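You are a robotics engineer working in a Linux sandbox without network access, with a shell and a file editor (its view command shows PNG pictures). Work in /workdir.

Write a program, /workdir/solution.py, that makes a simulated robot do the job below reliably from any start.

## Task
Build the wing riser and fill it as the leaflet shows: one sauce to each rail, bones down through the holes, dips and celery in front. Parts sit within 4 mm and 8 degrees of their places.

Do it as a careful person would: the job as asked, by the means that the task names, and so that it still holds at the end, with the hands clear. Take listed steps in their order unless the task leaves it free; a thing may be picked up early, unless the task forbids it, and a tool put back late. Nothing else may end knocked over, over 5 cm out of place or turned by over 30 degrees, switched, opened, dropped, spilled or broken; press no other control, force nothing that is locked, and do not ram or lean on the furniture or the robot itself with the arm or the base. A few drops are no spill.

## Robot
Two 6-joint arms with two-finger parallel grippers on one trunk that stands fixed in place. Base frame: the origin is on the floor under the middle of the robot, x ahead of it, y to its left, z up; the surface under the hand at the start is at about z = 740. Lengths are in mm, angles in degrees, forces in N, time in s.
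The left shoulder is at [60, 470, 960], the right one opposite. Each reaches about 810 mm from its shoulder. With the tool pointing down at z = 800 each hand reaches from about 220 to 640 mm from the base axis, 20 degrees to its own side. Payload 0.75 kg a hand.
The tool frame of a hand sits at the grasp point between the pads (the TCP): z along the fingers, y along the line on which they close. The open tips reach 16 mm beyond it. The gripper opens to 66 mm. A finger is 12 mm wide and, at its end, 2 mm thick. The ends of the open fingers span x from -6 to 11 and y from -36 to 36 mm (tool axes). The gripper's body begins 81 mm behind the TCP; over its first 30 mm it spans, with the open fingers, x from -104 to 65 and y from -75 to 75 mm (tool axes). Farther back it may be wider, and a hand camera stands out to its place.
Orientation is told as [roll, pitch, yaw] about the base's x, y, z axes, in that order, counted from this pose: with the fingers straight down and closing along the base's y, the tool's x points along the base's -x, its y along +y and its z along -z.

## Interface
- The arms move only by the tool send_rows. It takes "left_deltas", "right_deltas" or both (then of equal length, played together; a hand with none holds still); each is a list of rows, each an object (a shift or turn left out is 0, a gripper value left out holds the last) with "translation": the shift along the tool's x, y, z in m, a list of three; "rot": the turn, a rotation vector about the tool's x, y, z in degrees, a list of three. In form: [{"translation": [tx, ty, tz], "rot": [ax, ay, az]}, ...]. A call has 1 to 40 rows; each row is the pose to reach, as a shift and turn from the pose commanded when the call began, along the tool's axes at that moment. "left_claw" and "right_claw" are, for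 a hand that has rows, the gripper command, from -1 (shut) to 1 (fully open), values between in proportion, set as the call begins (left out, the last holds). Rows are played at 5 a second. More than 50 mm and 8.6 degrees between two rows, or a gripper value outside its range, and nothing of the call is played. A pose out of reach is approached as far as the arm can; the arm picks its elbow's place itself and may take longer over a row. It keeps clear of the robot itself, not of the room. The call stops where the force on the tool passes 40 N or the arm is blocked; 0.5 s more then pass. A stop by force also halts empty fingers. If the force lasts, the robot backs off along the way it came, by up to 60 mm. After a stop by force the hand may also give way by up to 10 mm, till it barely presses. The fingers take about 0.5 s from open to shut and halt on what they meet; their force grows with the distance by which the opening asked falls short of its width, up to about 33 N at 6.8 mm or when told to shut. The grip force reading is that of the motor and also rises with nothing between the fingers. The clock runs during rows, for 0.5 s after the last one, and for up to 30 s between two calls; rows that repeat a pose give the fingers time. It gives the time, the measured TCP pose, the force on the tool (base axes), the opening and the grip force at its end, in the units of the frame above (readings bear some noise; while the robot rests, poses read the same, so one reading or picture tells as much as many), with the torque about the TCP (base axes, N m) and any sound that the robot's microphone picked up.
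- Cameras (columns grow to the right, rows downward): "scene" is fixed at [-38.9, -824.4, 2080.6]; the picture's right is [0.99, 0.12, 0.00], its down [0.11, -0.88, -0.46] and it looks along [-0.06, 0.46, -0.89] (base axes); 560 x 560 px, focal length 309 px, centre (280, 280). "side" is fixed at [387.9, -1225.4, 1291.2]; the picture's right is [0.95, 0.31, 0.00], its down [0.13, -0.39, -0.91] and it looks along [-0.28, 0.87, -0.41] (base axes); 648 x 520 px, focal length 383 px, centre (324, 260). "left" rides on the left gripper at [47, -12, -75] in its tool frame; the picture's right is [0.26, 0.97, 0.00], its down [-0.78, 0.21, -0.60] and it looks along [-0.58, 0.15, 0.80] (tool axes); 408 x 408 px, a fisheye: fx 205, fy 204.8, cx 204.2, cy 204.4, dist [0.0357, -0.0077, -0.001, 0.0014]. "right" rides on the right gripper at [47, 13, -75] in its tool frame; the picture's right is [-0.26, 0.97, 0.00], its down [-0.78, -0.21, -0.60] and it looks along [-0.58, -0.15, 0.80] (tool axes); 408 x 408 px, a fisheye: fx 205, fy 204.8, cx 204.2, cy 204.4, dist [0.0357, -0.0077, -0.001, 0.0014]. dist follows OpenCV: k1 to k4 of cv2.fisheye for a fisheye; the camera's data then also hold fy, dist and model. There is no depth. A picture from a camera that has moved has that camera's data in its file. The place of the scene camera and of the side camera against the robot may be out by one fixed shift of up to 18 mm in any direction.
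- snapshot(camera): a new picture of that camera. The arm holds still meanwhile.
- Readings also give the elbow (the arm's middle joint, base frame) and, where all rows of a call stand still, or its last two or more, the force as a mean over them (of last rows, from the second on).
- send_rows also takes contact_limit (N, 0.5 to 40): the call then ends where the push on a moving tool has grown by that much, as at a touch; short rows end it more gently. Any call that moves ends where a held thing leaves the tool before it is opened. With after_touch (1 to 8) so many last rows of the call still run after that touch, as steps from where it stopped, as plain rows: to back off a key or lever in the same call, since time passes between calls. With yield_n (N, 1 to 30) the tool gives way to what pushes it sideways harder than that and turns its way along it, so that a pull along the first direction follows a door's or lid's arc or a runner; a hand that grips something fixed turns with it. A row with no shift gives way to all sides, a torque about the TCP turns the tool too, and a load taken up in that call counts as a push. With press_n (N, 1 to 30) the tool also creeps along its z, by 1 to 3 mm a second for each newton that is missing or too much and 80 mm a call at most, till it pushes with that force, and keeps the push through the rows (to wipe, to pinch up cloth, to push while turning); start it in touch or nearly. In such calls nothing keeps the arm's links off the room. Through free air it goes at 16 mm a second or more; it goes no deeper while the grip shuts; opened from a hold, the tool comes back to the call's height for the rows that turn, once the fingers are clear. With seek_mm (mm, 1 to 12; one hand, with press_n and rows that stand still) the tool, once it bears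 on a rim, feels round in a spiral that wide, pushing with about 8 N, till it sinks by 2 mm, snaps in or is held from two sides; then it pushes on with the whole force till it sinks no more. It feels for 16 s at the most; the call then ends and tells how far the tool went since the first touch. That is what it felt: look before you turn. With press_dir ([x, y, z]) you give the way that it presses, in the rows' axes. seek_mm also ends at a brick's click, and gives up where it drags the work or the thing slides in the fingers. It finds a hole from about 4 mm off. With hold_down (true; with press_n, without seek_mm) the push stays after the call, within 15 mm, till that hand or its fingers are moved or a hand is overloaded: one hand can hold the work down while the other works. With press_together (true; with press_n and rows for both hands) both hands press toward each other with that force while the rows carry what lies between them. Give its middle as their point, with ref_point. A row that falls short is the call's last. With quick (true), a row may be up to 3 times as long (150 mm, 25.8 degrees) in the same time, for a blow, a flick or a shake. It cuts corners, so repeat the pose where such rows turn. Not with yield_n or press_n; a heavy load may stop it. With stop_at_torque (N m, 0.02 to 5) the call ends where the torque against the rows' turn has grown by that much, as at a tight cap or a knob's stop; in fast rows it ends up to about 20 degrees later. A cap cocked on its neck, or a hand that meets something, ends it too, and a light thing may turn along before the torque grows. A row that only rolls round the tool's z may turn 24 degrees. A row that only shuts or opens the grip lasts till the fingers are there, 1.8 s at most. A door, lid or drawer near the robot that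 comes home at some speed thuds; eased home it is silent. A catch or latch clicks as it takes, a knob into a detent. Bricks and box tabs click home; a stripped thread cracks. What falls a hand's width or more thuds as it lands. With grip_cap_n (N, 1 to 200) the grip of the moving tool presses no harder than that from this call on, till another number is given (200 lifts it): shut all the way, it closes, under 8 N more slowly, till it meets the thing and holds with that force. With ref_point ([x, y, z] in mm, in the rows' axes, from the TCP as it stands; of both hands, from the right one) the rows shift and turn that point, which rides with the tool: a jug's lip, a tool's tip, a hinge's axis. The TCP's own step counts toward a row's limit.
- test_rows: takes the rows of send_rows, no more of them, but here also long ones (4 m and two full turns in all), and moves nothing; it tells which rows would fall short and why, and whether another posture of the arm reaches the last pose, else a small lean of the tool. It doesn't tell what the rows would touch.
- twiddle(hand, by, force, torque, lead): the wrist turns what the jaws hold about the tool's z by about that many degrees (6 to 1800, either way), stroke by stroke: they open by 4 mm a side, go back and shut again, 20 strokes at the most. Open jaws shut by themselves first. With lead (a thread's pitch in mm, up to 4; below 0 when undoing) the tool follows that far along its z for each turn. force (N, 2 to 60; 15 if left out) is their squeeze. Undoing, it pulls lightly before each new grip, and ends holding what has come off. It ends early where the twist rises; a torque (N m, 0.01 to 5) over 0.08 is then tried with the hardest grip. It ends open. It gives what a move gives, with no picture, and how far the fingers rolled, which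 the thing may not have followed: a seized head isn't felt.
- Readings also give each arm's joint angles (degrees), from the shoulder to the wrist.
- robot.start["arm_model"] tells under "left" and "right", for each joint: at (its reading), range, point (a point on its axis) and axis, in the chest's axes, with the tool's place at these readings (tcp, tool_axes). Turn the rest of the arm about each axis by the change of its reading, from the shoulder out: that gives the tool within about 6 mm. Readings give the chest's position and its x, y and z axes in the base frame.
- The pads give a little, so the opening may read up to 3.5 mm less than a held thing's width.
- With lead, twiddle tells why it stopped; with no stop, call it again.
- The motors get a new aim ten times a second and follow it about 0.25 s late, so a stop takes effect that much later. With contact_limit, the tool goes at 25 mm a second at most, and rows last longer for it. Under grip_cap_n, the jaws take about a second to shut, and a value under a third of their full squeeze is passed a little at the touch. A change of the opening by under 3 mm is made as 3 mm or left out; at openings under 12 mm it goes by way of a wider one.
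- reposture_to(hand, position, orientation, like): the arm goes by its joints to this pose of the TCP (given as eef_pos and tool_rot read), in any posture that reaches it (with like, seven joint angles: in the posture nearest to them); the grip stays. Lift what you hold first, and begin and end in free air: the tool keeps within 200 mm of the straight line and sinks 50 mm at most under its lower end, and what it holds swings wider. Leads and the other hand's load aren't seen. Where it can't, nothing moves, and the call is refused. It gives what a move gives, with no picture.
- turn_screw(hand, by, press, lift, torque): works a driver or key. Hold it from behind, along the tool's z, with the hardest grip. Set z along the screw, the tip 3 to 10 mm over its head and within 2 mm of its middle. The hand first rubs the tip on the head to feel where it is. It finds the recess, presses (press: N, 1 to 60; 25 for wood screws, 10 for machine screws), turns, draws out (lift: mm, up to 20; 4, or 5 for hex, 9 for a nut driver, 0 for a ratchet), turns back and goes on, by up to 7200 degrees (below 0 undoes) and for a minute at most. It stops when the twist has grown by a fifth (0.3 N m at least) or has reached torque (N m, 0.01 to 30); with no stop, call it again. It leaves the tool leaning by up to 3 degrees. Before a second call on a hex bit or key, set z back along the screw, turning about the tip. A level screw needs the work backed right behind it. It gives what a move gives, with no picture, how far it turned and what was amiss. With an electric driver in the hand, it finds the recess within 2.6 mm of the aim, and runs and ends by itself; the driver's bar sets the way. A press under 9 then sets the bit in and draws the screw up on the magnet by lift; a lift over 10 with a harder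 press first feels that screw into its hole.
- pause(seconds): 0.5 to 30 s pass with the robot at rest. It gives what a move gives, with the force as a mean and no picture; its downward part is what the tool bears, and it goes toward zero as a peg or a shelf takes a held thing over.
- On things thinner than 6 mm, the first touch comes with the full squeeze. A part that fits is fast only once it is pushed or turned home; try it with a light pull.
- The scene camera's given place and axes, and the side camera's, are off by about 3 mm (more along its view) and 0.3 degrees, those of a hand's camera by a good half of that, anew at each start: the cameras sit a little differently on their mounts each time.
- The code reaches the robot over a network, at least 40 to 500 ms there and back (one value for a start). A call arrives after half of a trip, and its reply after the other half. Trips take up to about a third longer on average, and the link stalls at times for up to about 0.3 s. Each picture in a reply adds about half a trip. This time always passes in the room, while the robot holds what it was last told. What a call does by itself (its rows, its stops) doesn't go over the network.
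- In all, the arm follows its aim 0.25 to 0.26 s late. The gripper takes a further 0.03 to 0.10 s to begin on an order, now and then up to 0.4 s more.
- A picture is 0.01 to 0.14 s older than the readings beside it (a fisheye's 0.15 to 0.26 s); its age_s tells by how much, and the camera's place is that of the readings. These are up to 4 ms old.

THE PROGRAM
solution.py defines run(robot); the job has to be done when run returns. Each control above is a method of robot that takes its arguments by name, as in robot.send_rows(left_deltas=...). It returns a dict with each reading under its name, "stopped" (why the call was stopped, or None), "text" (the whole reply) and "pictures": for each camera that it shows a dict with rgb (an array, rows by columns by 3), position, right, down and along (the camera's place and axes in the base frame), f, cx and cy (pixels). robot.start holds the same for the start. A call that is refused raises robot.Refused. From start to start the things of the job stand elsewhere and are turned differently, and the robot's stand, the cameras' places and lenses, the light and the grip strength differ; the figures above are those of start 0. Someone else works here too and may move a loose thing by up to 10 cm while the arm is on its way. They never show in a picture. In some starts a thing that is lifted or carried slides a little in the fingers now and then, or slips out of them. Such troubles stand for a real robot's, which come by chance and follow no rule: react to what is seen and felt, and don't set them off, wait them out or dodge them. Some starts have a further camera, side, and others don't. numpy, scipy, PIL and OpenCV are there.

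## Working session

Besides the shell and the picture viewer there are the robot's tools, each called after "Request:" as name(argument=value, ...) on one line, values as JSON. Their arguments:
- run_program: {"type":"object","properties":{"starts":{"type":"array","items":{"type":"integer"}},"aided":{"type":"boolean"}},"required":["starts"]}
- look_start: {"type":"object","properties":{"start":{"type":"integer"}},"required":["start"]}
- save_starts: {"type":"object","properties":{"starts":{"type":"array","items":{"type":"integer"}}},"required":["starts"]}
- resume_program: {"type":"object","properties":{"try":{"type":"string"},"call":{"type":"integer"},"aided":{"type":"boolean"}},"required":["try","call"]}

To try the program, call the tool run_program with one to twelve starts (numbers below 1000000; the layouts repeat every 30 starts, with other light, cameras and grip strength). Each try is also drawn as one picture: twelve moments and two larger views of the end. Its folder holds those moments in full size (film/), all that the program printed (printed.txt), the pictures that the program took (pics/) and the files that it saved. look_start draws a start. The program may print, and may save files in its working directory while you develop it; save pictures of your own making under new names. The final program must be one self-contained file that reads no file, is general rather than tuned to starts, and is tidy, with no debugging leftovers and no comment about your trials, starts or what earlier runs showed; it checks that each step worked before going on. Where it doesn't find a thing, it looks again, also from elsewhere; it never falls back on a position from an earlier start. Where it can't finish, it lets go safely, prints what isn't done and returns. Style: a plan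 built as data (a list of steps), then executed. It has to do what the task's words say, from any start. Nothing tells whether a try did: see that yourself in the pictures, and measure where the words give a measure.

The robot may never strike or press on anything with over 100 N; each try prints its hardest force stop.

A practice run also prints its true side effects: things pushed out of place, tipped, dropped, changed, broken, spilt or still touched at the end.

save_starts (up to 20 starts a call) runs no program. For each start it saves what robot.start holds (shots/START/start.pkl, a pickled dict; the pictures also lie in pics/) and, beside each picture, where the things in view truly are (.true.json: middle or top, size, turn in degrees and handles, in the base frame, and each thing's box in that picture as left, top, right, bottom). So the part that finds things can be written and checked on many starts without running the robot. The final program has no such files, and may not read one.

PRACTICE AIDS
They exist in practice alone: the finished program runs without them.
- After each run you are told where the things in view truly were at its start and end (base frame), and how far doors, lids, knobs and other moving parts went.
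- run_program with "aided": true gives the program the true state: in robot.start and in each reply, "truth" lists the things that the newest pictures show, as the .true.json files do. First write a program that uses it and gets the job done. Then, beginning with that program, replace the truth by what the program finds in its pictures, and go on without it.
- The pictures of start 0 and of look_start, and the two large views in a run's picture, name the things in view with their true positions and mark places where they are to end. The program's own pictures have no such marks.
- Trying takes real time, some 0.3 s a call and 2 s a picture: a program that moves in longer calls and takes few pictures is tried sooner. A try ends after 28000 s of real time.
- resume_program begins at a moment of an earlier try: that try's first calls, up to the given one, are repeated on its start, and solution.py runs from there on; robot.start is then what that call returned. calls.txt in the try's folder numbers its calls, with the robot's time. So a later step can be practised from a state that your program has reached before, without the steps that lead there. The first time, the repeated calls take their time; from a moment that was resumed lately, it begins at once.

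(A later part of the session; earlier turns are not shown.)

```bash
cd /workdir; cat src/f_planner.py; cat src/d_world.py
```

```text
# ---------------------------------------------------------------- reach and clearance

BACK_OFF = 45.0
# Up to this x a part can be taken however it lies; beyond this level distance from the shoulders, not at all.
EASY_REACH, UTMOST_REACH = 610, 755
REST = np.array([0, -5, 95, 0, 70, 0.0])
# Where the hands may meet, with x counted from the front of the parts.
MEETING_PLACES = np.array([(x, y, z) for x in (30, 90, 140) for y in (0, -70, 70) for z in (930, 1000)], float)


def pressure(value, easy, limit, slack=0.0):
    """0 up to the easy value, rising to 1 at the limit, infinite beyond it and its slack."""
    share = (value - easy) / (limit - easy)
    return np.where(share <= 1 + slack, np.maximum(share, 0) ** 2, np.inf)


def strain(world, hand, tools, slack=0.0):
    """How hard the arm finds these tool poses; it is least exact when nearly stretched."""
    true = solve(hand, inverse(world.stand(hand)) @ tools)
    q = true - world.errors[hand][OFFSET]
    least = np.minimum(q, true)
    return 6 * pressure(least[..., 2], 42, 25, slack) + sum(pressure(*bound, slack) for bound in [
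        (q[..., 1], 60, 68.5), (q[..., 2], 140, 160), (least[..., 4], 28, 10), (q[..., 4], 105, 120),
        (np.abs(q[..., 3]), 120, 165), (np.abs(q[..., 5]), 140, 165)])


def level_distance(hand, where):
    return np.hypot(*(where[:3, 3] - shoulder(hand))[:2])


class Scene:
    """What a hand has to keep clear of: bodies, the counter, and the leaflet behind them."""

    def __init__(self, bodies, back=np.inf, floor=TABLE, front=0.0):
        self.bodies = [(shape, inverse(where), apply(where, shape.middle)) for shape, where in bodies]
        self.back, self.floor, self.front = back, floor, front

    def inland(self, thing):
        """Nearer than this x, a part that slips may miss the counter, which ends a little before the front of the parts."""
        return self.front + 65 + 0.7 * thing.shape.radius

    def clearance(self, points, enough=20.0):
        least = min(enough, points[:, 2].min() - self.floor, (self.back + 0.2 * (points[:, 2] - TABLE) - points[:, 0]).min())
        low, high = points.min(0), points.max(0)
        for shape, back, middle in self.bodies:
            if np.linalg.norm(middle - np.clip(middle, low, high)) < shape.radius + least:
                local = apply(back, points)
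                room = max(least, 0)
                near = local[((local > shape.low - room) & (local < shape.high + room)).all(1)]
                if len(near):
                    least = min(least, shape.distance(near).min())
        return least

    def crowding(self, tools, opening, slack):
        """The cost of having the hand at all of these poses; its body needs more room than its fingers."""
        points = hand_points(opening)
        body = points[:, 2] < -35
        fingers = pressure(self.clearance(np.vstack([apply(tool, points[~body]) for tool in tools]), 5), 5, 0.5, 3 * slack)
        if np.isinf(fingers):
            return np.inf
        return fingers + 2 * pressure(self.clearance(np.vstack([apply(tool, points[body]) for tool in tools]), 14), 14, 4, slack)


def backed(tool, by=BACK_OFF):
    return tool @ pose(-Z * by)


class Site:
    """The ways for a hand to hold a part at one pose, and to rise from there with it.

    Reach is judged for all ways at once, clearance only for those that come into question.
    A grip that the hand has already is given some slack; one like those that have missed costs more.
    """

    def __init__(self, world, hand, thing, where, rise, scene, tilts=(), held=False):
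        self.hand, self.rise, self.slack = hand, rise, 0.2 * held
        self.grips = [held_grip(thing)] if held else KINDS[thing.kind].grips
        leaning = [(shifted(turned(turn, tilt, thing.shape.middle), Z * share * KINDS[thing.kind].drop / 2), share)
                   for turn in symmetries(thing.kind) for tilt in (0 * Z, *tilts)
                   for share in [np.abs(tilt).max() / np.max([1, *np.ravel(tilts)])]]
        self.turns, extra = map(np.array, zip(*leaning))
        self.tools = where @ self.turns[:, None] @ np.array([grip.pose for grip in self.grips])
        self.costs = np.maximum.reduce([strain(world, hand, tools, self.slack) for tools in
                                        (self.tools, pose(Z * rise) @ self.tools, backed(self.tools))]) + 2 * extra[:, None]
        self.costs[(self.tools[..., 2, :3] @ BODY_OUTLINE.T).min(-1) + self.tools[..., 2, 3] < scene.floor + 4] = np.inf
        for missed in thing.misses:
            self.costs += 3 * np.exp(-np.square((self.tools - where @ missed)[..., :3, 2:] * [4, 0.04]).sum((-2, -1)))
        self.checked = np.zeros(self.costs.shape, bool)
        self.scene, self.own = scene, Scene([(thing.shape, np.eye(4))], floor=-np.inf)

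    def settle(self, g):
        """Check the most promising way for grip g; tells whether it had been checked already."""
        turn = self.costs[:, g].argmin()
        if self.checked[turn, g]:
            return True
        self.checked[turn, g] = True
        tool, grip = self.tools[turn, g], self.grips[g]
        opening, steps = grip.opening, (0, BACK_OFF / 2, BACK_OFF)
        if not self.slack and self.own.clearance(
                np.vstack([apply(backed(grip.pose, by), hand_points(opening)) for by in steps]), 5) < 0.5:
            self.costs[:, g] = np.inf
        else:
            self.costs[turn, g] += (
                self.scene.crowding([backed(tool, by) for by in steps] + [shifted(tool, Z * self.rise)], opening, self.slack)
                + pressure(self.scene.clearance(apply(tool, hand_points(grip.width)), 3), 3, 0.5, 4 * self.slack))
        return False

    def cost(self, g):
        while np.isfinite(self.costs[:, g].min()) and not self.settle(g):
            pass
        return self.costs[:, g].min() + self.grips[g].cost

    def turn(self, g):
        """The turn of the part, of those that leave it the same, that suits grip g best."""
        return self.turns[self.costs[:, g].argmin()]

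    def grip(self, g):
        return self.grips[g]._replace(pose=self.turn(g) @ self.grips[g].pose)

    def totals(self):
        return self.costs.min(0) + [grip.cost / 2 for grip in self.grips]


class Hold(Site):
    """The one way in which a hand has a part already."""

    def __init__(self, thing):
        self.hand, self.grips, self.turns = thing.parent, [held_grip(thing)], np.eye(4)[None]
        self.costs, self.checked = np.zeros((1, 1)), np.ones((1, 1), bool)


class Midair(Site):
    """All the ways in which a hand could have a part, wherever it is."""

    def __init__(self, hand, thing):
        self.hand, self.grips = hand, KINDS[thing.kind].grips
        self.costs, self.checked = np.zeros((1, len(self.grips))), np.ones((1, len(self.grips)), bool)


def choose_grip(*sites):
    """The cost and the index of the best grip that serves all these sites."""
    while True:
        totals = sum(site.totals() for site in sites)
        g = totals.argmin()
        if np.isinf(totals[g]) or all(site.settle(g) for site in sites):
            return totals[g], g


# ---------------------------------------------------------------- passing a part from hand to hand

def meeting(world, thing, tools, scene):
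    """The cost and the part's pose at which both hands, given in the part's frame, meet most easily."""
    left, right = tools["left"], tools["right"]
    across, middle = unit(right[:3, 2] - left[:3, 2]), (left[:3, 3] + right[:3, 3]) / 2
    level = frame(across, [0.3, 0.5, 0.8])[:3, [0, 2, 1]].T * [[1], [1], [-1]]
    turns = [rot(Z * yaw) @ rot(Y * pitch) @ level for yaw in (0, -20, 20) for pitch in range(0, 360, 15)]
    poses = np.array([pose(place - turn @ middle, turn) for place in MEETING_PLACES + X * scene.front for turn in turns])
    costs = sum(np.maximum(strain(world, hand, poses @ tool), strain(world, hand, poses @ backed(tool)))
                + 0.2 * (poses @ tool)[:, 2, 2] for hand, tool in tools.items()) + (poses[:, 2, 3] - TABLE) / 1000
    costs += np.maximum(scene.inland(thing) - poses[:, 0] @ np.r_[thing.shape.middle, 1], 0) / 100
    for k in np.argsort(costs)[:20]:
        points = [apply(poses[k] @ t, hand_points(OPEN)) for tool in tools.values() for t in (tool, backed(tool))]
        if np.isfinite(costs[k]) and scene.clearance(np.vstack(points + [apply(poses[k], thing.shape.cloud)]), 25) >= 25:
            return costs[k], poses[k]
    return np.inf, None


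def mutual_crowding(first, first_open, second, second_open):
    """The cost of two hands coming to and leaving their grips on the same part."""
    between = inverse(first) @ second
    points = np.vstack([apply(backed(between, by), hand_points(second_open)) for by in (0, 15, 30)]
                       + [apply(pose(Z * by) @ between, hand_points(second_open)) for by in (15, 30)])
    return float(pressure(hand_shape(round(first_open)).distance(points).min(), 14, 5))


def bodies_meet(between):
    """A quick look at which of these poses of one hand, in the other's frame, bring their bodies too near."""
    points = BODY_OUTLINE @ between[:, :3, :3].transpose(0, 2, 1) + between[:, None, :3, 3]
    return np.any([((points > np.array(low) - 4) & (points < np.array(high) + 4)).all(2).any(1) for low, high in HAND_BOXES], 0)


def choose_handover(world, thing, source, target, scene):
    """The cost, the index of the giver's grip, the taker's grip, and where the part changes hands."""
    turns = symmetries(thing.kind)[::3 if KINDS[thing.kind].turns > 2 else 1]
    giving, taking = (np.array([grip.pose for grip in site.grips]) for site in (source, target))
    taking = turns[:, None] @ taking
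    facing = np.einsum("gi,khi->gkh", giving[:, :3, 2], taking[..., :3, 2])
    apart = np.linalg.norm(giving[:, None, None, :3, 3] - taking[..., :3, 3], axis=-1)
    own = [site.totals() + [grip.cost / 2 for grip in site.grips] for site in (source, target)]
    pairs = 0.5 * pressure(facing, -0.7, 0.2) + 2 * pressure(apart, 55, 0)
    hopes = own[0][:, None, None] + own[1] + pairs
    best = np.inf, 0, None, None
    for batch in np.array_split(np.argsort(hopes.ravel())[:min(np.isfinite(hopes).sum(), 40000)], 200):
        batch = np.array(np.unravel_index(batch, hopes.shape))
        for g, k, h in batch.T[~bodies_meet(np.linalg.inv(giving[batch[0]]) @ taking[batch[1], batch[2]])]:
            if hopes[g, k, h] > best[0] - 0.4:
                return best
            cost = pairs[g, k, h] + source.cost(g)
            cost += target.cost(h) if cost < best[0] else np.inf
            if cost < best[0]:
                cost += mutual_crowding(giving[g], source.grips[g].opening, taking[k, h], target.grips[h].opening)
            if cost < best[0]:
                extra, where = meeting(world, thing, {source.hand: giving[g], target.hand: taking[k, h]}, scene)
                if cost + max(extra, 0) < best[0]:
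                    best = cost + max(extra, 0), g, target.grips[h]._replace(pose=taking[k, h]), where
    return best


# ---------------------------------------------------------------- routes

# What a degree of tilt counts as, in lacking clearance: a cup would spill, the pan may swing in the fingers.
CARRIED_LEVEL = {"cup": np.inf, "pan": 0.04}


def in_steps(route, step):
    line = [route[0]]
    for q in route[1:]:
        line += list(np.linspace(line[-1], q, int(np.abs(q - line[-1]) @ LEVERS / step) + 2)[1:])
    return line


def is_smooth(route):
    """Whether joint readings that were worked out one by one make a route within the joints' ranges."""
    route = np.array(route)
    return np.all((route[1:] > COMMAND_LOW) & (route[1:] < COMMAND_HIGH)) and np.abs(np.diff(route, axis=0)).max() < 45


def excursions(load, tools, scene):
    """How far a load swings out at each of these tool poses: toward the counter's edge (+) or out of reach (-), and high up."""
    ahead, _, up = np.array([apply(tool @ load.local, load.shape.middle) for tool in tools]).T
    nearest, farthest = min(ahead[0], ahead[-1], scene.inland(load) + 20), max(ahead[0], ahead[-1], EASY_REACH)
    return np.clip(ahead, nearest, farthest) - ahead, np.maximum(up - max(up[0], up[-1]) - 130, 0)


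def over_counter(world, hand, route, scene):
    """The route, pushed back in where it would swing the load out, as far as the arm allows."""
    line = in_steps(route, 70)
    tools = [world.tool(hand, q) for q in line]
    pushes = [X * out - Z * high for out, high in zip(*excursions(world.held(hand), tools, scene))]
    for share in (1, 0.6, 0.3) if np.abs(pushes).max() > 12 else ():
        pushed = [world.readings_for(hand, shifted(tool, share * push)) if push.any() else q
                  for q, tool, push in zip(line, tools, pushes)]
        if is_smooth(pushed):
            return pushed
    return route


def route_clearance(world, hand, route, scene):
    """By how much a route through these joint readings lacks the clearance that it should have, or swings its load out."""
    load, points, line, lack = world.held(hand), hand_points(world.widths[hand]), in_steps(route, 30), 0.0
    tools = [world.tool(hand, q) for q in line]
    if load:
        points = np.vstack([points, apply(load.local, load.shape.cloud)])
        out, high = excursions(load, tools, scene)
        lack = np.clip(out.max() / 20 + high.max() / 60 - 0.75, 0, 7)
    if load and load.kind in CARRIED_LEVEL:
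        tilts = [angle((tool @ load.local)[:3, 2], Z) for tool in tools]
        if max(tilts) > max(tilts[0], tilts[-1]) + 10:
            lack = max(lack, CARRIED_LEVEL[load.kind] * max(tilts))

    def room(k):
        return scene.clearance(np.vstack([apply(tools[k], points), apply(world.forearm(hand, line[k]), FOREARM_SHAPE.cloud)]), 20)

    wanted = np.minimum.reduce([np.full(len(line), 20.0)] + [
        room(k) - 2 + 0.12 * np.array([np.linalg.norm(tool[:3, 3] - tools[k][:3, 3]) for tool in tools]) for k in (0, -1)])
    for k in range(1, len(line) - 1):
        if lack > 12:
            break
        lack = max(lack, wanted[k] - room(k))
    return lack


def joint_routes(start, goal):
    up = np.array([0, -1.0, 0, 0, 0, 0])
    yield [start, goal]
    for a, b in [(4, 4), (0, 8), (8, 0), (8, 8), (14, 14), (4, 22), (22, 4), (22, 22), (32, 32)]:
        yield [start, start + a * up, goal + b * up, goal]
    for a in (0, 8, 20):
        yield [start, start + a * up, np.r_[goal[:3], start[3:]] + a * up, goal + a * up, goal]
        yield [start, start + a * up, np.r_[start[:3], goal[3:]] + a * up, goal + a * up, goal]
        yield [start, start + a * up, *[np.r_[q[0], REST[1:3], q[3:]] for q in (start, goal)], goal + a * up, goal]
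    for aside in np.random.default_rng(0).standard_normal((60, 2, 6)) * [12, 10, 12, 8, 8, 8] + [-6, -14, 6, 0, 0, 0]:
        yield [start, *np.clip([start, goal] + aside, COMMAND_LOW + 5, COMMAND_HIGH - 5), goal]


def level_routes(world, hand, start, goal):
    """Routes along which the tool turns about the vertical, either way round, and otherwise as little as it can."""
    first, last = [backed(world.tool(hand, q), HAND) for q in (start, goal)]
    yaw = wrap(bearing(last[:3, 1]) - bearing(first[:3, 1]))
    for turn, rise, inward in itertools.product((yaw, yaw - 360 * np.sign(yaw)), (15, 40, 70, 110, 150), (0, 70, 140)):
        end = turned(last, -Z * turn, last[:3, 3])
        middle = [shifted(blend(first, end, share), Z * rise - X * inward * np.sin(share * np.pi))
                  for share in np.linspace(0, 1, 13)]
        wrists = [turned(wrist, Z * turn * k / 12, wrist[:3, 3]) for k, wrist in enumerate(middle)]
        route = [start] + [world.readings_for(hand, backed(wrist, -HAND)) for wrist in wrists] + [goal]
        if is_smooth(route):
            yield route


def clear_routes(world, hand, goal, scene):
    """Routes to these joint readings that are clear, and then those that are nearly so."""
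    load, start, nearly = world.held(hand), world.joints[hand], []
    level = level_routes(world, hand, start, goal) if load and load.kind in CARRIED_LEVEL else ()
    for route in itertools.chain(level, joint_routes(start, goal)):
        route = over_counter(world, hand, route, scene) if load else route
        lack = route_clearance(world, hand, route, scene)
        if lack <= 0:
            yield route[1:]
        elif lack < 8:
            nearly.append((lack, route[1:]))
    yield from (route for _, route in sorted(nearly, key=lambda entry: entry[0]))


# ---------------------------------------------------------------- the filter

# An arm's errors: joint offsets, sag under its weight, the camera's mount, the stand, and play in the joints.
OFFSET, SAG, MOUNT, STAND, PLAY = slice(0, 6), slice(6, 10), slice(10, 16), slice(16, 22), slice(22, 28)
ARM_SPREAD = np.r_[1.0, 1.0, 1.0, 3.5, 3.5, 3.5, [1.2] * 4, [0.2] * 3, 1.3, 1.3, 2.5, 0.4, 0.4, 0.1, [2.5] * 3,
                   0.07, 0.09, 0.11, 0.25, 0.2, 0.2]
PICTURE_FLOOR = np.diag([0.08] * 6) ** 2
MISFIT = 27


def spread_of(*sigmas):
    return np.diag(np.square(sigmas, dtype=float))


def level_spread(where, sigmas):
    """A spread given about and along the room's axes, in the frame of a thing at this pose."""
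    change = adjoint(pose(turn=where[:3, :3].T))
    return change @ spread_of(*sigmas) @ change.T


def shaken_by(thing, distance):
    """The spread of a thing whose every end may have moved by about this much."""
    return spread_of(*[distance / thing.shape.radius / RAD] * 3, *[distance] * 3)


class Thing:
    """A part, with its pose in the frame of its parent: the room (None), a hand, or another part."""

    def __init__(self, kind, shape, states, colour=None):
        self.kind, self.shape, self.states, self.colour = kind, shape, states, colour
        self.parent, self.local = None, np.eye(4)
        self.step, self.views, self.grip, self.found, self.origin = None, 0, None, None, None
        self.misses, self.hunches, self.hemmed_in = [], [], False

    def __str__(self):
        return f"{self.colour} {self.kind}" if self.colour else self.kind


class World:
    """An extended Kalman filter over the errors of both arms and the poses of the parts."""

    def __init__(self, mounts, joints):
        self.mounts, self.joints = mounts, dict(joints)
        self.errors = {hand: np.zeros(len(ARM_SPREAD)) for hand in SIDE}
        self.states = {hand: np.arange(len(ARM_SPREAD)) + k * len(ARM_SPREAD) for k, hand in enumerate(SIDE)}
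        self.covariance = spread_of(*ARM_SPREAD, *ARM_SPREAD)
        self.things, self.widths = [], dict.fromkeys(SIDE, OPEN)

    # ------------------------------------------------------------ arms

    @staticmethod
    def bending(hand, q):
        """How far each unit of sag turns each joint."""
        tool, axes, points = forward(hand, q)
        masses = [(apply(tool, -110 * Z), 1.0, 4), (points[3], 0.5, 2), (points[2], 1.0, 1)]
        table = np.zeros((6, 4))
        for joint, scale in zip(range(1, 5), (1000, 400, 90, 90)):
            moment = sum(mass * (at - points[joint]) for at, mass, last in masses if joint <= last)
            table[joint, joint - 1] = (moment[1] * -axes[joint, 0] + moment[0] * axes[joint, 1]) / scale
        return table

    def stand(self, hand):
        root = pose(shoulder(hand))
        return root @ small_pose(self.errors[hand][STAND]) @ inverse(root)

    def joint_error(self, hand, q):
        e = self.errors[hand]
        return e[OFFSET] + e[PLAY] + self.bending(hand, q) @ e[SAG]

    def tool(self, hand, q=None):
        """Where the tool truly is at these joint readings."""
        q = self.joints[hand] if q is None else q
        return self.stand(hand) @ forward(hand, q + self.joint_error(hand, q))[0]

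    def readings_for(self, hand, tool):
        """The joint readings at which the tool truly is at this pose; NaN out of reach."""
        true = solve(hand, inverse(self.stand(hand)) @ tool)
        if np.isnan(true).any():
            return true
        return true - self.joint_error(hand, true - self.joint_error(hand, true))

    def mount(self, hand):
        return self.mounts[hand] @ small_pose(self.errors[hand][MOUNT])

    def camera(self, hand):
        return self.tool(hand) @ self.mount(hand)

    def moved(self, hand, q, shaken=False):
        """Take new joint readings; the play is drawn anew as far as the joints have turned."""
        kept = np.exp(-np.abs(q - self.joints[hand]).sum() / 25 - 2 * shaken) * 0.97
        play = self.states[hand][PLAY]
        self.errors[hand][PLAY] *= kept
        self.covariance[play] *= kept
        self.covariance[:, play] *= kept
        self.covariance[play, play] += (1 - kept ** 2) * ARM_SPREAD[PLAY] ** 2
        self.joints[hand] = q

    # ------------------------------------------------------------ poses and their slopes

    def where(self, node):
        if node is None:
            return np.eye(4)
        return self.tool(node) if node in SIDE else self.where(node.parent) @ node.local

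    def slope(self, node):
        """How the node's pose, as a twist in the base frame, changes with the filter's states."""
        if node is None:
            return np.zeros((6, len(self.covariance)))
        if node not in SIDE:
            slope = self.slope(node.parent)
            slope[:, node.states] = adjoint(self.where(node))
            return slope
        q, states, slope = self.joints[node], self.states[node], self.slope(None)
        _, axes, points = forward(node, q + self.joint_error(node, q))
        joints = np.vstack([axes.T, np.cross(points, axes).T * RAD])
        slope[:, states[OFFSET]] = slope[:, states[PLAY]] = joints
        slope[:, states[SAG]] = joints @ self.bending(node, q)
        slope[:, states[STAND]] = adjoint(pose(shoulder(node)))
        return slope

    def camera_slope(self, hand):
        slope = self.slope(hand)
        slope[:, self.states[hand][MOUNT]] = adjoint(self.camera(hand))
        return slope

    # ------------------------------------------------------------ things

    def create(self, kind, shape, colour=None):
        """A thing that has its states in the filter, but is not among the things found yet."""
        count = len(self.covariance)
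        self.covariance = np.pad(self.covariance, (0, 6))
        return Thing(kind, shape, np.arange(count, count + 6), colour)

    def put(self, thing, parent, local, spread):
        """Forget what was known of the thing, and start from this pose."""
        thing.parent, thing.local = parent, local
        self.covariance[thing.states] = self.covariance[:, thing.states] = 0
        self.loosen(thing, spread)

    def loosen(self, thing, spread):
        self.covariance[np.ix_(thing.states, thing.states)] += spread

    def attach(self, thing, parent):
        """Let the thing ride on another parent from where it is."""
        where = self.where(thing)
        change = np.eye(len(self.covariance))
        change[thing.states] = adjoint(inverse(where)) @ (self.slope(thing) - self.slope(parent))
        self.covariance = change @ self.covariance @ change.T
        thing.parent, thing.local = parent, inverse(self.where(parent)) @ where

    def forearm(self, hand, q=None):
        _, axes, points = forward(hand, self.joints[hand] if q is None else q)
        return frame(SIDE[hand] * axes[3], axes[1], points[3])

    def bodies(self, hand, without=()):
        """The shapes and poses of all that is about a hand, with the other arm."""
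        other = OTHER[hand]
        return ([(thing.shape, self.where(thing)) for thing in self.things if thing not in without]
                + [(hand_shape(round(self.widths[other])), self.tool(other)), (FOREARM_SHAPE, self.forearm(other))])

    def held(self, hand):
        return next((thing for thing in self.things if thing.parent == hand), None)

    def grasps(self, hand):
        return is_held(self.held(hand).grip, self.widths[hand])

    # ------------------------------------------------------------ measurements

    def correct(self, slope, information, pull, shrink=True):
        """Take in a measurement of slope @ states, given in information form."""
        shared = self.covariance @ slope.T
        gain = shared @ np.linalg.inv(np.eye(len(pull)) + information @ slope @ shared)
        step = gain @ pull
        for hand in SIDE:
            self.errors[hand] += step[self.states[hand]]
        for thing in self.things:
            thing.local = thing.local @ small_pose(step[thing.states])
        if shrink:
            self.covariance -= gain @ information @ shared.T
            self.covariance = (self.covariance + self.covariance.T) / 2

    @contextlib.contextmanager
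    def trial(self):
        """Whatever is taken in meanwhile is forgotten afterwards."""
        errors = {hand: error.copy() for hand, error in self.errors.items()}
        covariance, poses = self.covariance.copy(), [thing.local for thing in self.things]
        yield
        self.errors, self.covariance = errors, covariance
        for thing, local in zip(self.things, poses):
            thing.local = local

    def level(self, thing):
        """Take in that a thing is not rolled about its x, which the outline of a stick hardly tells."""
        where = self.where(thing)
        roll = np.arctan2(where[2, 1], where[2, 2]) / RAD
        self.correct((adjoint(inverse(where)) @ self.slope(thing))[:1], np.array([[4.0]]), np.array([-4 * roll]))

    def compare(self, hand, picture, thing, extra=0.0):
        """Match the thing to the picture without taking the result in."""
        camera, where = self.camera(hand), self.where(thing)
        slope = adjoint(inverse(where)) @ (self.slope(thing) - self.camera_slope(hand))
        spread = slope @ self.covariance @ slope.T + PICTURE_FLOOR + extra
        others = [(shape, inverse(camera) @ at) for shape, at in self.bodies(hand, [thing])]
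        return match(picture, thing.shape, inverse(camera) @ where, others, spread), slope, spread

    def observe(self, hand, picture, thing, edges=0.45, inside=0.55):
        """Match the thing to the picture and take the result in, if it fits; gives the match and whether it did."""
        for again in (True, True, False):
            found, slope, spread = self.compare(hand, picture, thing)
            if found.seen < 12 or found.edges < edges or found.inside < inside or found.misfit > MISFIT:
                return found, False
            pull = (found.information + np.linalg.inv(spread)) @ found.twist
            damping = np.linalg.inv(np.eye(6) + found.information @ PICTURE_FLOOR)
            far = again and (np.abs(found.twist[:3]).max() > 3 or np.abs(found.twist[3:]).max() > 12)
            self.correct(slope, damping @ found.information, damping @ pull, shrink=not far)
            if thing.kind == "celery" and thing.parent not in SIDE:
                self.level(thing)
            if not far:
                return found, True
```

```bash
cd /workdir; sed -n 420,475p runs/045_start355/calls.txt | tr '\n' ';'; echo; cat runs/045_start355/pics/480_right.json; echo; cat runs/045_start355/pics/479_left.json; grep -n "BONE\|MEAT_\|HOLE" src/b_shapes.py | head -30; head -3 runs/045_start355/calls.txt; tail -3 runs/045_start355/calls.txt
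```

```text
420 694.6 s send_rows;421 695.1 s snapshot;422 695.8 s snapshot;423 699.5 s send_rows;424 699.9 s snapshot;425 700.5 s snapshot;426 704.3 s send_rows;427 704.7 s snapshot;428 705.4 s snapshot;429 709.1 s send_rows;430 709.6 s snapshot;431 710.2 s snapshot;432 712.6 s send_rows;433 713.1 s snapshot;434 713.7 s snapshot;435 714.6 s test_rows;436 716.5 s send_rows;437 716.9 s snapshot;438 717.6 s snapshot;439 721.0 s send_rows;440 721.5 s snapshot;441 722.1 s snapshot;442 725.9 s send_rows;443 726.3 s snapshot;444 727.0 s snapshot;445 729.1 s send_rows;446 729.5 s snapshot;447 730.2 s snapshot;448 731.1 s test_rows;449 732.8 s send_rows;450 733.2 s snapshot;451 733.9 s snapshot;452 737.1 s send_rows;453 737.5 s snapshot;454 738.2 s snapshot;455 740.5 s send_rows;456 741.0 s snapshot;457 741.6 s snapshot;458 742.5 s test_rows;459 744.4 s send_rows;460 744.9 s snapshot;461 745.5 s snapshot;462 748.8 s send_rows;463 749.2 s snapshot;464 749.9 s snapshot;465 752.1 s send_rows;466 752.5 s snapshot;467 753.2 s snapshot;468 754.0 s test_rows;469 756.0 s send_rows;470 756.4 s test_rows;471 758.3 s send_rows;472 758.8 s test_rows;473 762.7 s send_rows;474 763.4 s test_rows;475 766.9 s send_rows;
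{"position": [516.7, -122.5, 940.5], "right": [-0.6595, 0.6012, 0.4513], "down": [0.3316, -0.3062, 0.8924], "along": [0.6747, 0.7382, 0.0026], "f": 205.0, "cx": 204.2, "cy": 204.4, "fy": 204.8, "dist": [0.0357, -0.0077, -0.001, 0.0014], "model": "fisheye", "age_s": 0.173}
{"position": [595.5, 67.2, 1018.8], "right": [-0.8115, -0.5486, 0.2015], "down": [-0.5843, 0.7705, -0.2551], "along": [-0.0153, -0.3247, -0.9456], "f": 205.0, "cx": 204.2, "cy": 204.4, "fy": 204.8, "dist": [0.0357, -0.0077, -0.001, 0.0014], "model": "fisheye", "age_s": 0.205}111:RAIL_THICKNESS, HOLE_PITCH = 10.0, 58.0
113:MEAT_RADIUS, MEAT_SEAT, BONE_END = 17.3, 20.7, 64.3
150:        s.round_hole(np.array([0, k * HOLE_PITCH, RAIL_THICKNESS]), 7.7, 16)
155:        s.solid((-18, k * 7.7, 0), (18, k * (HOLE_PITCH - 7.7), RAIL_THICKNESS))
156:        s.solid((-18, k * (HOLE_PITCH + 7.7), 0), (18, k * 113, RAIL_THICKNESS))
177:    s.lathe(np.zeros(3), [(5, -23), (10, -18.5), (13.5, -13.5), (16, -8), (MEAT_RADIUS, 0), (16.4, 6.5), (14, 11.5),
179:    s.lathe(np.zeros(3), [(0, -BONE_END), (4.3, -63.7), (5.3, -60), (5.1, -56), (4.2, -51), (4.3, -25)], "bone", around=16)
180:    s.solid((-MEAT_RADIUS, -MEAT_RADIUS, -22), (MEAT_RADIUS, MEAT_RADIUS, 20), BALL)
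181:    s.solid((-4.6, -4.6, -BONE_END), (4.6, 4.6, -18), DRUM)
287:    s.solid([-MEAT_RADIUS - 3] * 3, [MEAT_RADIUS + 3] * 3, BALL)
1 1.0 s reposture_to
2 2.1 s reposture_to
3 2.7 s test_rows
752 1212.5 s send_rows
753 1213.0 s test_rows
754 1217.5 s send_rows
```

```bash
cd /workdir; cat src/g_rig.py; sed -n 1,225p src/c_vision.py
```

```text
# ---------------------------------------------------------------- driving the arms

COMMAND_LOW = np.array([-174, -100, 15, -174, 4, -174.0])
COMMAND_HIGH = np.array([174, 69.5, 170, 174, 125, 174.0])
SERVO_SAG = np.array([1.2, 0.5, 0.55, 0.4])
SERVO_FRICTION = np.array([0.22, 0.75, 0.45, 0.2, 0.15, 0.3])
MOST_BIAS = np.array([0.7, 1.4, 1.7, 1.0, 1.0, 1.2])
LEVERS = np.array([12, 12, 8, 3.5, 3.5, 1])
ROWS_A_CALL, UNCAPPED = 23, 200
# An upward force beyond what the joints' friction shows in free air.
TOUCH = 6.5


class Trouble(Exception):
    """A step has not worked out."""


def read_tool(reply, hand):
    turn = Rotation.from_euler("xyz", reply[hand + "_tool_rot"], degrees=True).as_matrix()
    return pose(reply[hand + "_eef_pos"], turn @ FINGERS_DOWN)


def read_camera(data):
    u, _, v = np.linalg.svd(np.c_[data["right"], data["down"], data["along"]])
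    return pose(data["position"], u @ v)


def subdivide(hand, start, goals, pace):
    """Joint angles from the start through the goals, so that the tool goes `pace` mm a row at most."""
    rows = [start]
    for goal in goals:
        for count in itertools.count(1):
            line = np.linspace(rows[-1], goal, count + 1)
            tools = [forward(hand, q)[0] for q in line]
            steps = np.array([twist_of(inverse(a) @ b) for a, b in zip(tools, tools[1:])])
            if (np.linalg.norm(steps[:, :3], axis=1).max() < 7.5 and np.linalg.norm(steps[:, 3:], axis=1).max() < pace
                    and np.abs(line[1] - line[0]).max() < 9):
                break
        rows += list(line[1:])
    return rows[1:]


class Rig:
    """Sends joint paths to the robot, making up for sag and friction, and feeds its readings to the filter."""

    def __init__(self, robot):
        self.robot, self.reply = robot, robot.start
        pictures = robot.start["pictures"]
        self.world = World({hand: inverse(read_tool(self.reply, hand)) @ read_camera(pictures[hand]) for hand in SIDE},
                           {hand: solve(hand, read_tool(self.reply, hand)) for hand in SIDE})
        self.greys = {hand: grey_point(pictures[hand]["rgb"]) for hand in SIDE}
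        self.command, self.way = {}, {hand: np.zeros(6) for hand in SIDE}
        self.bias = {hand: np.zeros((2, 6)) for hand in SIDE}
        for hand in SIDE:
            self.anchor(hand)

    def note(self, reply):
        self.reply = reply
        for hand in SIDE:
            q = solve(hand, read_tool(reply, hand))
            if np.isnan(q).any() or np.abs(q - np.delete(reply[hand + "_joint angles"], 2)).max() > 3:
                q = np.delete(reply[hand + "_joint angles"], 2)
            if np.abs(q - self.world.joints[hand]).max() > 0:
                self.world.moved(hand, q)
            self.world.widths[hand] = reply[hand + "_gripper_width"]

    def lag(self, hand, q, way):
        """How far the joints come to rest from their command after turning this way."""
        learnt = ((1 - way) * self.bias[hand][0] + (1 + way) * self.bias[hand][1]) / 2
        return World.bending(hand, q) @ SERVO_SAG - way * SERVO_FRICTION + learnt

    def anchor(self, hand):
        """Give the arm a command that is known, and that leaves it where it is."""
        q = self.world.joints[hand]
        self.way[hand] = np.zeros(6)
        self.command[hand] = np.clip(q - self.lag(hand, q, self.way[hand]), COMMAND_LOW, COMMAND_HIGH)
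        tool = forward(hand, self.command[hand])[0]
        turn = Rotation.from_matrix(tool[:3, :3] @ FINGERS_DOWN).as_euler("xyz", degrees=True)
        try:
            self.note(self.robot.reposture_to(hand=hand, position=tool[:3, 3].tolist(), orientation=turn.tolist(),
                                              like=np.insert(self.command[hand], 2, 0).tolist()))
        except self.robot.Refused:
            pass

    def deltas(self, hand, commands):
        """The rows for these joint commands, as far as they stay well short of a full turn of the tool."""
        back, turn, rows = inverse(forward(hand, self.command[hand])[0]), np.zeros(3), []
        for q in commands:
            twist = twist_of(back @ forward(hand, q)[0])
            turn = min(twist[:3], twist[:3] - 360 * unit(twist[:3]), key=lambda other: np.linalg.norm(other - turn))
            if np.linalg.norm(turn) > 290:
                break
            rows.append({"translation": (twist[3:] / 1000).tolist(), "rot": turn.tolist()})
        return {hand + "_deltas": rows}

    def can_follow(self, hand, goals):
        rows = subdivide(hand, self.command[hand], np.clip(goals, COMMAND_LOW, COMMAND_HIGH), 42)
        return "short" not in self.robot.test_rows(**self.deltas(hand, rows[::-(len(rows) // 40 + 1)][::-1]))["text"]

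    def send(self, hand, commands, **options):
        for first in range(0, len(commands), ROWS_A_CALL):
            rows = commands[first:first + ROWS_A_CALL]
            try:
                self.note(self.robot.send_rows(**self.deltas(hand, rows), **options))
            except self.robot.Refused as refusal:
                raise Trouble(f"the {hand} arm refuses: {refusal}")
            self.command[hand] = rows[-1]
            stopped = self.reply["stopped"]
            if stopped or "short" in self.reply["text"]:
                self.anchor(hand)
                if stopped or np.abs(self.world.joints[hand] - rows[-1]) @ LEVERS > 50:
                    raise Trouble(f"the {hand} arm was stopped: {stopped or 'it fell short'}")

    def follow(self, hand, goals, pace=40.0, free=True):
        """Go through these joint readings; moves through free air also teach the lag."""
        start = last = self.world.joints[hand]
        way, lag, commands = self.way[hand], start - self.command[hand], []
        for goal in goals:
            turning = np.abs(goal - last) * LEVERS > 0.25
            new_way = np.where(turning, np.sign(goal - last), way)
            usual = self.lag(hand, goal, new_way)
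            onward = (new_way == way) & (np.abs(goal - last) < 1)
            lag = np.where(turning, np.where(onward, (lag + usual) / 2, usual), lag)
            if np.abs(new_way - way).max() > 0 and np.abs(goal - last) @ LEVERS > 25:
                commands.append(last + (goal - last) * 0.02 - self.lag(hand, last, new_way))
            commands.append(goal - lag)
            way, last = new_way, goal
        self.play(hand, commands, pace)
        self.way[hand] = way
        self.learn(hand, 0.25 * free * (np.abs(last - start) > 0.15))

    def play(self, hand, commands, pace):
        rows = subdivide(hand, self.command[hand], np.clip(commands, COMMAND_LOW, COMMAND_HIGH), pace)
        self.send(hand, rows + rows[-1:])

    def learn(self, hand, gain):
        """Take in how far the joints have missed in free air, as far as that shows at the tool."""
        q, way = self.world.joints[hand], self.way[hand]
        tool, axes, points = forward(hand, q)
        slope = np.c_[4 * axes, np.cross(axes, tool[:3, 3] - points) * RAD]
        miss = np.linalg.solve(slope @ slope.T + np.eye(6) / 2,
                               slope @ slope.T @ (q - self.command[hand] - self.lag(hand, q, way)))
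        self.bias[hand][(way > 0).astype(int), np.arange(6)] += gain * np.clip(miss, -1, 1) * (not self.touches(hand))
        self.bias[hand] = np.clip(self.bias[hand], -MOST_BIAS, MOST_BIAS)

    def touches(self, hand):
        return self.reply[hand + "_ft_force"][2] > TOUCH

    def run_in(self, hand, goal, onward):
        """Go back and come to these joint readings, with each joint turning the way that it will go on from there."""
        way = self.way[hand] = np.where(np.abs(onward) * LEVERS > 1, np.sign(onward), np.where(self.way[hand] < 0, -1, 1))
        back = goal - onward - 0.25 * way
        self.play(hand, [back - self.lag(hand, back, -way)] * 2 + [q - self.lag(hand, q, way) for q in (back, goal)], 8)
        self.learn(hand, 0.7)

    def creep(self, hand, goal):
        """A short move; a joint with no way to go is held in the middle of its friction, where it doesn't drift."""
        q = self.world.joints[hand]
        way = np.sign(goal - q) * (np.abs(goal - q) * LEVERS > 0.7)
        lag = self.lag(hand, goal, way)
        lag += 0.6 * (way * self.way[hand] > 0) * (q - self.command[hand] - lag)
        self.way[hand] = way
        self.play(hand, [goal - lag], 4)

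    def feel_down(self, hand):
        """Let a part that bears on the rim of its place feel its way in."""
        down = -forward(hand, self.command[hand])[0][2, :3]
        self.note(self.robot.send_rows(**self.deltas(hand, [self.command[hand]] * 2),
                                       press_n=6, press_dir=down.tolist(), seek_mm=6))
        self.anchor(hand)

    def set_fingers(self, hand, opening, squeeze=UNCAPPED):
        claw = float(np.clip(2 * opening / OPEN - 1, -1, 1))
        self.send(hand, [self.command[hand]] * 2, **{hand + "_claw": claw}, grip_cap_n=squeeze)
        for _ in range(4):
            before = self.world.widths[hand]
            if abs(before - opening) < 1.5 and squeeze == UNCAPPED:
                break
            self.send(hand, [self.command[hand]] * 2)
            if abs(self.world.widths[hand] - before) < 0.4:
                break

    def picture(self, hand):
        data = self.robot.snapshot(camera=hand)["pictures"][hand]
        return Picture(data, self.greys[hand], self.world.mount(hand), self.world.widths[hand])


# ---------------------------------------------------------------- pictures

BODY_EDGE = unit([-0.19, 0, -1])


def ramp(value, zero, one):
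    return np.clip((value - zero) / (one - zero), 0, 1)


def grey_point(rgb):
    """A camera's colour cast, taken from the grey room."""
    smooth = cv2.GaussianBlur(rgb, (0, 0), 1).astype(np.float32)
    grey = smooth[(rgb.max(2) < 235) & (rgb.min(2) > 80)]
    return np.median(grey / grey[:, 1:2], axis=0)


def colour_cues(rgb, grey):
    """For each of CUES a map of how surely a pixel is that material, and one of whether it may be, in shade or glare."""
    smooth = cv2.GaussianBlur(rgb.astype(np.float32), (0, 0), 0.8)
    burnt = ramp(smooth.min(2, keepdims=True), 235, 252)
    f = np.log(smooth / (grey + (1 - grey) * burnt) + 6).astype(np.float32)
    u, v = f[..., 0] - f[..., 1], f[..., 1] - f[..., 2]
    hue, strength, level = np.arctan2(v, u) / RAD, np.hypot(u, v), f.mean(2)

    def band(value, a, b, c, d):
        return ramp(value, a, b) * ramp(value, d, c)

    sure = {
        "walnut": band(hue, 5, 20, 43, 50) * band(strength, 0.04, 0.1, 0.52, 0.62) * ramp(level, 2.8, 3.3),
        "wood": band(hue, 40, 47, 92, 102) * band(strength, 0.1, 0.18, 0.7, 0.85),
        "light": level * 2,
        "yellow": band(hue, 60, 68, 95, 105) * ramp(strength, 0.35, 0.55),
        "brown": band(hue, -20, 0, 30, 40) * band(strength, 0.1, 0.2, 0.6, 0.75),
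        "red": band(hue, -15, -3, 28, 36) * ramp(strength, 0.4, 0.62),
        "bone": band(hue, 36, 48, 92, 108) * band(strength, 0.06, 0.14, 0.4, 0.55) * ramp(level, 3.9, 4.4),
        "green": band(hue, 92, 101, 150, 170) * ramp(strength, 0.1, 0.22),
        "pale": band(hue, 55, 72, 115, 135) * band(strength, 0.02, 0.06, 0.18, 0.25) * ramp(level, 4.3, 4.7),
    }
    possible = {
        "yellow": band(hue, 48, 58, 100, 112) * ramp(strength, 0.12, 0.28),
        "brown": np.maximum(band(hue, -35, -15, 42, 54) * band(strength, 0.03, 0.09, 0.7, 0.85), ramp(level, 4.1, 3.7)),
        "red": band(hue, -20, -8, 32, 42) * ramp(strength, 0.22, 0.4),
        "bone": band(hue, 28, 40, 100, 115) * band(strength, 0.03, 0.09, 0.64, 0.78),
        "green": band(hue, 78, 90, 155, 175) * ramp(strength, 0.06, 0.15),
        "pale": ramp(strength, 0.34, 0.25) * ramp(level, 4.2, 4.6),
    }
    return [np.stack([maps.get(name, 0 * level) for name in CUES]).astype(np.float32) for maps in (sure, possible)]


class Picture:
    """A hand camera's picture, with its fisheye lens and a mask for the hand's own fingers."""

    def __init__(self, data, grey, mount, width):
        self.rgb = data["rgb"]
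        self.focal = np.array([data["f"], data.get("fy", data["f"])])
        self.centre = np.array([data["cx"], data["cy"]])
        self.dist = np.asarray(data["dist"], float)
        self.colour = cv2.GaussianBlur(self.rgb.astype(np.float32), (0, 0), 0.6)
        self.cues, self.hints = colour_cues(self.rgb, grey)
        self.clear = self.clear_of_hand(inverse(mount), width)

    def project(self, points):
        off = np.hypot(points[..., 0], points[..., 1]) + 1e-9
        theta = np.minimum(np.arctan2(off, points[..., 2]), 1.7)
        bent = theta * np.polyval([*self.dist[::-1], 1], theta ** 2)
        return points[..., :2] * (bent / off)[..., None] * self.focal + self.centre

    def rays(self, pixels):
        flat = (np.asarray(pixels, float) - self.centre) / self.focal
        theta = bent = np.linalg.norm(flat, axis=-1, keepdims=True) + 1e-9
        for _ in range(5):
            theta = bent / np.polyval([*self.dist[::-1], 1], theta ** 2)
        return np.concatenate([flat / bent * np.sin(theta), np.cos(theta)], -1)

    def clear_of_hand(self, to_camera, width):
        mask = np.zeros(self.rgb.shape[:2], np.uint8)
        cv2.circle(mask, tuple(np.round(self.centre).astype(int).tolist()), int(1.13 * self.focal[0]), 1, -1)
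        for side, depths in itertools.product((-1, 1), [(17, 0, -16, -33), (-33, -41, -53, -81)]):
            finger = (finger_surface(depths, 8) + Y * width / 2) * [1, side, 1]
            pixels = np.round(self.project(apply(to_camera, finger))).astype(np.int32)
            cv2.fillConvexPoly(mask, cv2.convexHull(pixels), 0)
        rows, columns = np.indices(mask.shape)
        mask[self.rays(np.dstack([columns, rows])) @ (to_camera[:3, :3] @ BODY_EDGE) > 0] = 0
        mask[[0, -1]] = mask[:, [0, -1]] = 0
        return cv2.erode(mask, np.ones((5, 5), np.uint8)).astype(np.float32)


def lookup(image, pixels):
    """The image's values at an array of pixels, 0 outside it."""
    flat = np.asarray(pixels, np.float32)
    return cv2.remap(image, flat if flat.ndim == 3 else flat[None], None, cv2.INTER_LINEAR)[slice(None) if flat.ndim == 3 else 0]


def hidden(points, eye, bodies):
    """Which points lie behind one of the bodies, each a shape and its pose."""
    out = np.zeros(len(points), bool)
    for shape, where in bodies:
        back = inverse(where)
        start = apply(back, eye)
        way = apply(back, points) - start
        reach = 1 - 1.0 / np.linalg.norm(way, axis=1)
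        nearest = np.clip(((shape.middle - start) * way).sum(1) / (way * way).sum(1), 0, 1)
        near = np.flatnonzero(np.linalg.norm(start + way * nearest[:, None] - shape.middle, axis=1) < shape.radius)
        if not len(near):
            continue
        for centre, half, form in zip(shape.centres, shape.halves, shape.forms):
            scale = half * {BALL: 0.92, DRUM: [0.92, 0.92, 1], BOX: 1}[form] - 0.3
            o, d = (start - centre) / scale, way[near] / scale + 1e-12
            a, b = (-1 - o) / d, (1 - o) / d
            enter, leave = np.minimum(a, b).max(1), np.maximum(a, b).min(1)
            if form != BOX:
                o, d = (o, d) if form == BALL else (o[:2], d[:, :2])
                middle = -(d @ o) / (d * d).sum(1)
                chord = np.sqrt(np.maximum(middle ** 2 - (o @ o - 1) / (d * d).sum(1), 0))
                enter, leave = np.maximum(enter, middle - chord), np.minimum(leave, middle + chord)
            out[near] |= (enter < leave) & (enter < reach[near]) & (leave > 0)
    return out


Match = namedtuple("Match", "twist information seen edges inside misfit")
NO_MATCH = Match(None, None, 0, 0.0, 0.0, 0.0)
SPREAD = np.random.default_rng(0).standard_normal((400, 6))


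class Outline:
    """The visible edge samples of a shape at one pose, and the edges that the picture has near them."""

    def __init__(self, picture, shape, in_camera, others, covariance):
        eye = inverse(in_camera)[:3, 3]
        index, outward = shape.outline(eye)
        pixels = picture.project(apply(in_camera, shape.points[index]))
        kept = np.unique(np.round(pixels / 3.5), axis=0, return_index=True)[1]
        kept = kept[lookup(picture.clear, pixels[kept]) > 0.99] if len(kept) else kept
        kept = kept[~hidden(apply(in_camera, shape.points[index[kept]]), np.zeros(3),
                            others + [(shape, in_camera)] * (not shape.hollow))]
        self.count = len(kept)
        if self.count < 6:
            return
        index, outward = index[kept], outward[kept]
        points = shape.points[index]
        along = np.cross(outward, unit(eye - points))
        self.pixels = picture.project(apply(in_camera, points))
        tangent = unit(picture.project(apply(in_camera, points + 0.05 * along)) - self.pixels)
        self.normal = tangent[:, ::-1] * [1, -1]
        gain = ((picture.project(apply(in_camera, points + 0.05 * outward)) - self.pixels) * self.normal).sum(1) / 0.05
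        self.normal *= np.sign(gain)[:, None]
        self.gain = np.abs(gain)
        self.slope = np.c_[np.cross(points, outward) * RAD, outward] * self.gain[:, None]
        self.spread = np.sqrt(np.einsum("ij,jk,ik->i", self.slope, covariance, self.slope))
        self.cue, self.index = shape.cue[index], index
        self.search(picture, int(np.clip(3 * np.percentile(self.spread, 80) + 3, 4, 45)))

    def search(self, picture, reach):
        steps = np.arange(-reach - 3, reach + 4)
        across = self.pixels[:, None] + self.normal[:, None] * steps[:, None]
        sideways = self.normal[:, None, ::-1] * [1, -1]
        colour = sum(lookup(picture.colour, across + k * sideways) for k in (-1, 0, 1)) / 3
        cues = np.zeros((2, *across.shape[:2]), np.float32)
        for k in np.unique(self.cue):
            cues[:, self.cue == k] = [lookup(maps[k], across[self.cue == k]) for maps in (picture.cues, picture.hints)]
        clear = lookup(picture.clear, across) > 0.99
        change = np.linalg.norm(colour[:, 2:] - colour[:, :-2], axis=2)
        before, here, after = change[:, 1:-3], change[:, 2:-2], change[:, 3:-1]
        inner, outer = (cues[..., :-6] + cues[..., 1:-5]) / 2, (cues[..., 6:] + cues[..., 5:-1]) / 2
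        peak = (here >= before) & (here > after) & clear[:, 1:-5] & clear[:, 5:-1]
        fitting = np.maximum(ramp(inner - outer, 0.12, 0.5).max(0), 0.7 * inner[1] * ramp(here, 6, 26))
        self.strength = peak * ramp(here, 4, 16) * np.where(self.cue[:, None] == CUES.index("any"), 0.8, fitting)
        self.offset = steps[3:-3] + np.clip((before - after) / (2 * (before - 2 * here + after) - 1e-6), -0.5, 0.5)
        self.inner, self.outer, self.reach = inner.max(0), outer.max(0), reach

    def scores(self, shifts, blur):
        """How well the edges agree with each row of predicted shifts."""
        soft = np.zeros_like(self.strength)
        size = int(2.5 * blur) + 1
        padded = np.pad(self.strength, ((0, 0), (size, size)))
        for k in range(-size, size + 1):
            soft = np.maximum(soft, padded[:, size + k:padded.shape[1] - size + k] * np.exp(-0.5 * (k / blur) ** 2))
        column = np.clip(np.round(shifts).astype(int) + self.reach, 0, 2 * self.reach)
        return soft[np.arange(self.count), column].sum(-1)

    def refine(self, twist, prior, stiffness, noise, widths):
        """Robust least squares against a prior twist; gives the twist, its information and each sample's share."""
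        rows = np.arange(self.count)
        for width in widths:
            shift = self.slope @ twist
            share = self.strength / (1 + ((self.offset - shift[:, None]) / (width * noise[:, None])) ** 2) ** 2
            best = share.argmax(1)
            share, target = share[rows, best], self.offset[rows, best]
            weighted = self.slope * (share / (max(width / 2, 1) * noise) ** 2)[:, None]
            information = weighted.T @ self.slope
            twist = np.linalg.solve(information + stiffness, weighted.T @ target + stiffness @ prior)
        return twist, information, share


def match(picture, shape, in_camera, others, covariance):
    """Fit a shape to a picture; the covariance and the twist found are in the shape's frame."""
    stiffness = np.linalg.inv(covariance)
    total, spread = np.zeros(6), covariance
    for _ in range(4):
        outline = Outline(picture, shape, in_camera @ small_pose(total), others, spread)
        if outline.count < 6:
            return NO_MATCH
        noise = np.hypot(0.6, shape.roughness * outline.gain)
        width = np.percentile(outline.spread, 70)
        starts = [np.zeros(6)]
        if width > 1.5:
            tries = SPREAD @ np.linalg.cholesky(spread).T
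            score = outline.scores(tries @ outline.slope.T, max(1.2, width / 3)) - (SPREAD ** 2).sum(1)
            starts += list(tries[np.argsort(-score)[:4]])
        widths = np.geomspace(max(width, 3), 2, 8)
        fits = [outline.refine(start, -total, stiffness, noise, widths) for start in starts]
        step, information, share = max(fits, key=lambda f: f[2].sum() - 0.5 * (total + f[0]) @ stiffness @ (total + f[0]))
        total = twist_of(small_pose(total) @ small_pose(step))
        shift = outline.slope @ step
        if np.abs(shift).max() < 2.5:
            break
        spread = 6 * np.linalg.inv(information + 5 * stiffness)
    at = np.arange(outline.count), np.clip(np.round(shift).astype(int) + outline.reach, 0, 2 * outline.reach)
    coloured, fits = ~np.isin(outline.cue, [CUES.index("light"), CUES.index("any")]), share > 0.25
    telling = fits | ~coloured | (np.minimum(outline.inner[at], outline.outer[at]) < 0.6)
    return Match(total, information, int(telling.sum()), fits.sum() / max(telling.sum(), 1),
                 np.where(coloured, outline.inner[at], 1)[coloured | fits].mean() if coloured.any() else 1.0,
                 total @ stiffness @ total)
```

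```bash
cd /workdir; cat > solution.py <<'E'
import numpy as np
from scipy.spatial.transform import Rotation
np.set_printoptions(precision=1,suppress=True,linewidth=170)
def show(r,tag):
    print(tag,np.array(r['left_eef_pos']),np.array(r['left_tool_rot']),'F',np.array(r['left_ft_force']),'w',r['left_gripper_width'],np.array(r['left_joint angles']))
    T=r.get('truth',[]); T=T['things'] if isinstance(T,dict) else T
    for t in T:
        if t['centre'][2]>845: print('    ',{k:v for k,v in t.items() if k in('name','centre','tilt','yaw','axes','axis','up')})
def run(robot):
    r=robot.start; show(r,'start')
    T=r.get('truth',[]); T=T['things'] if isinstance(T,dict) else T
    print([t for t in T if t['centre'][2]>870])
    for k in range(4):
        R=Rotation.from_euler('xyz',r['left_tool_rot'],degrees=True).as_matrix()@np.diag([-1,1,-1])
        d=(R.T@[0,0,-0.002]).tolist()
        r=robot.send_rows(left_deltas=[{'translation':d}]*3)
        r=robot.snapshot(camera='right'); show(r,'down')
E
```

```text
(no output)
```

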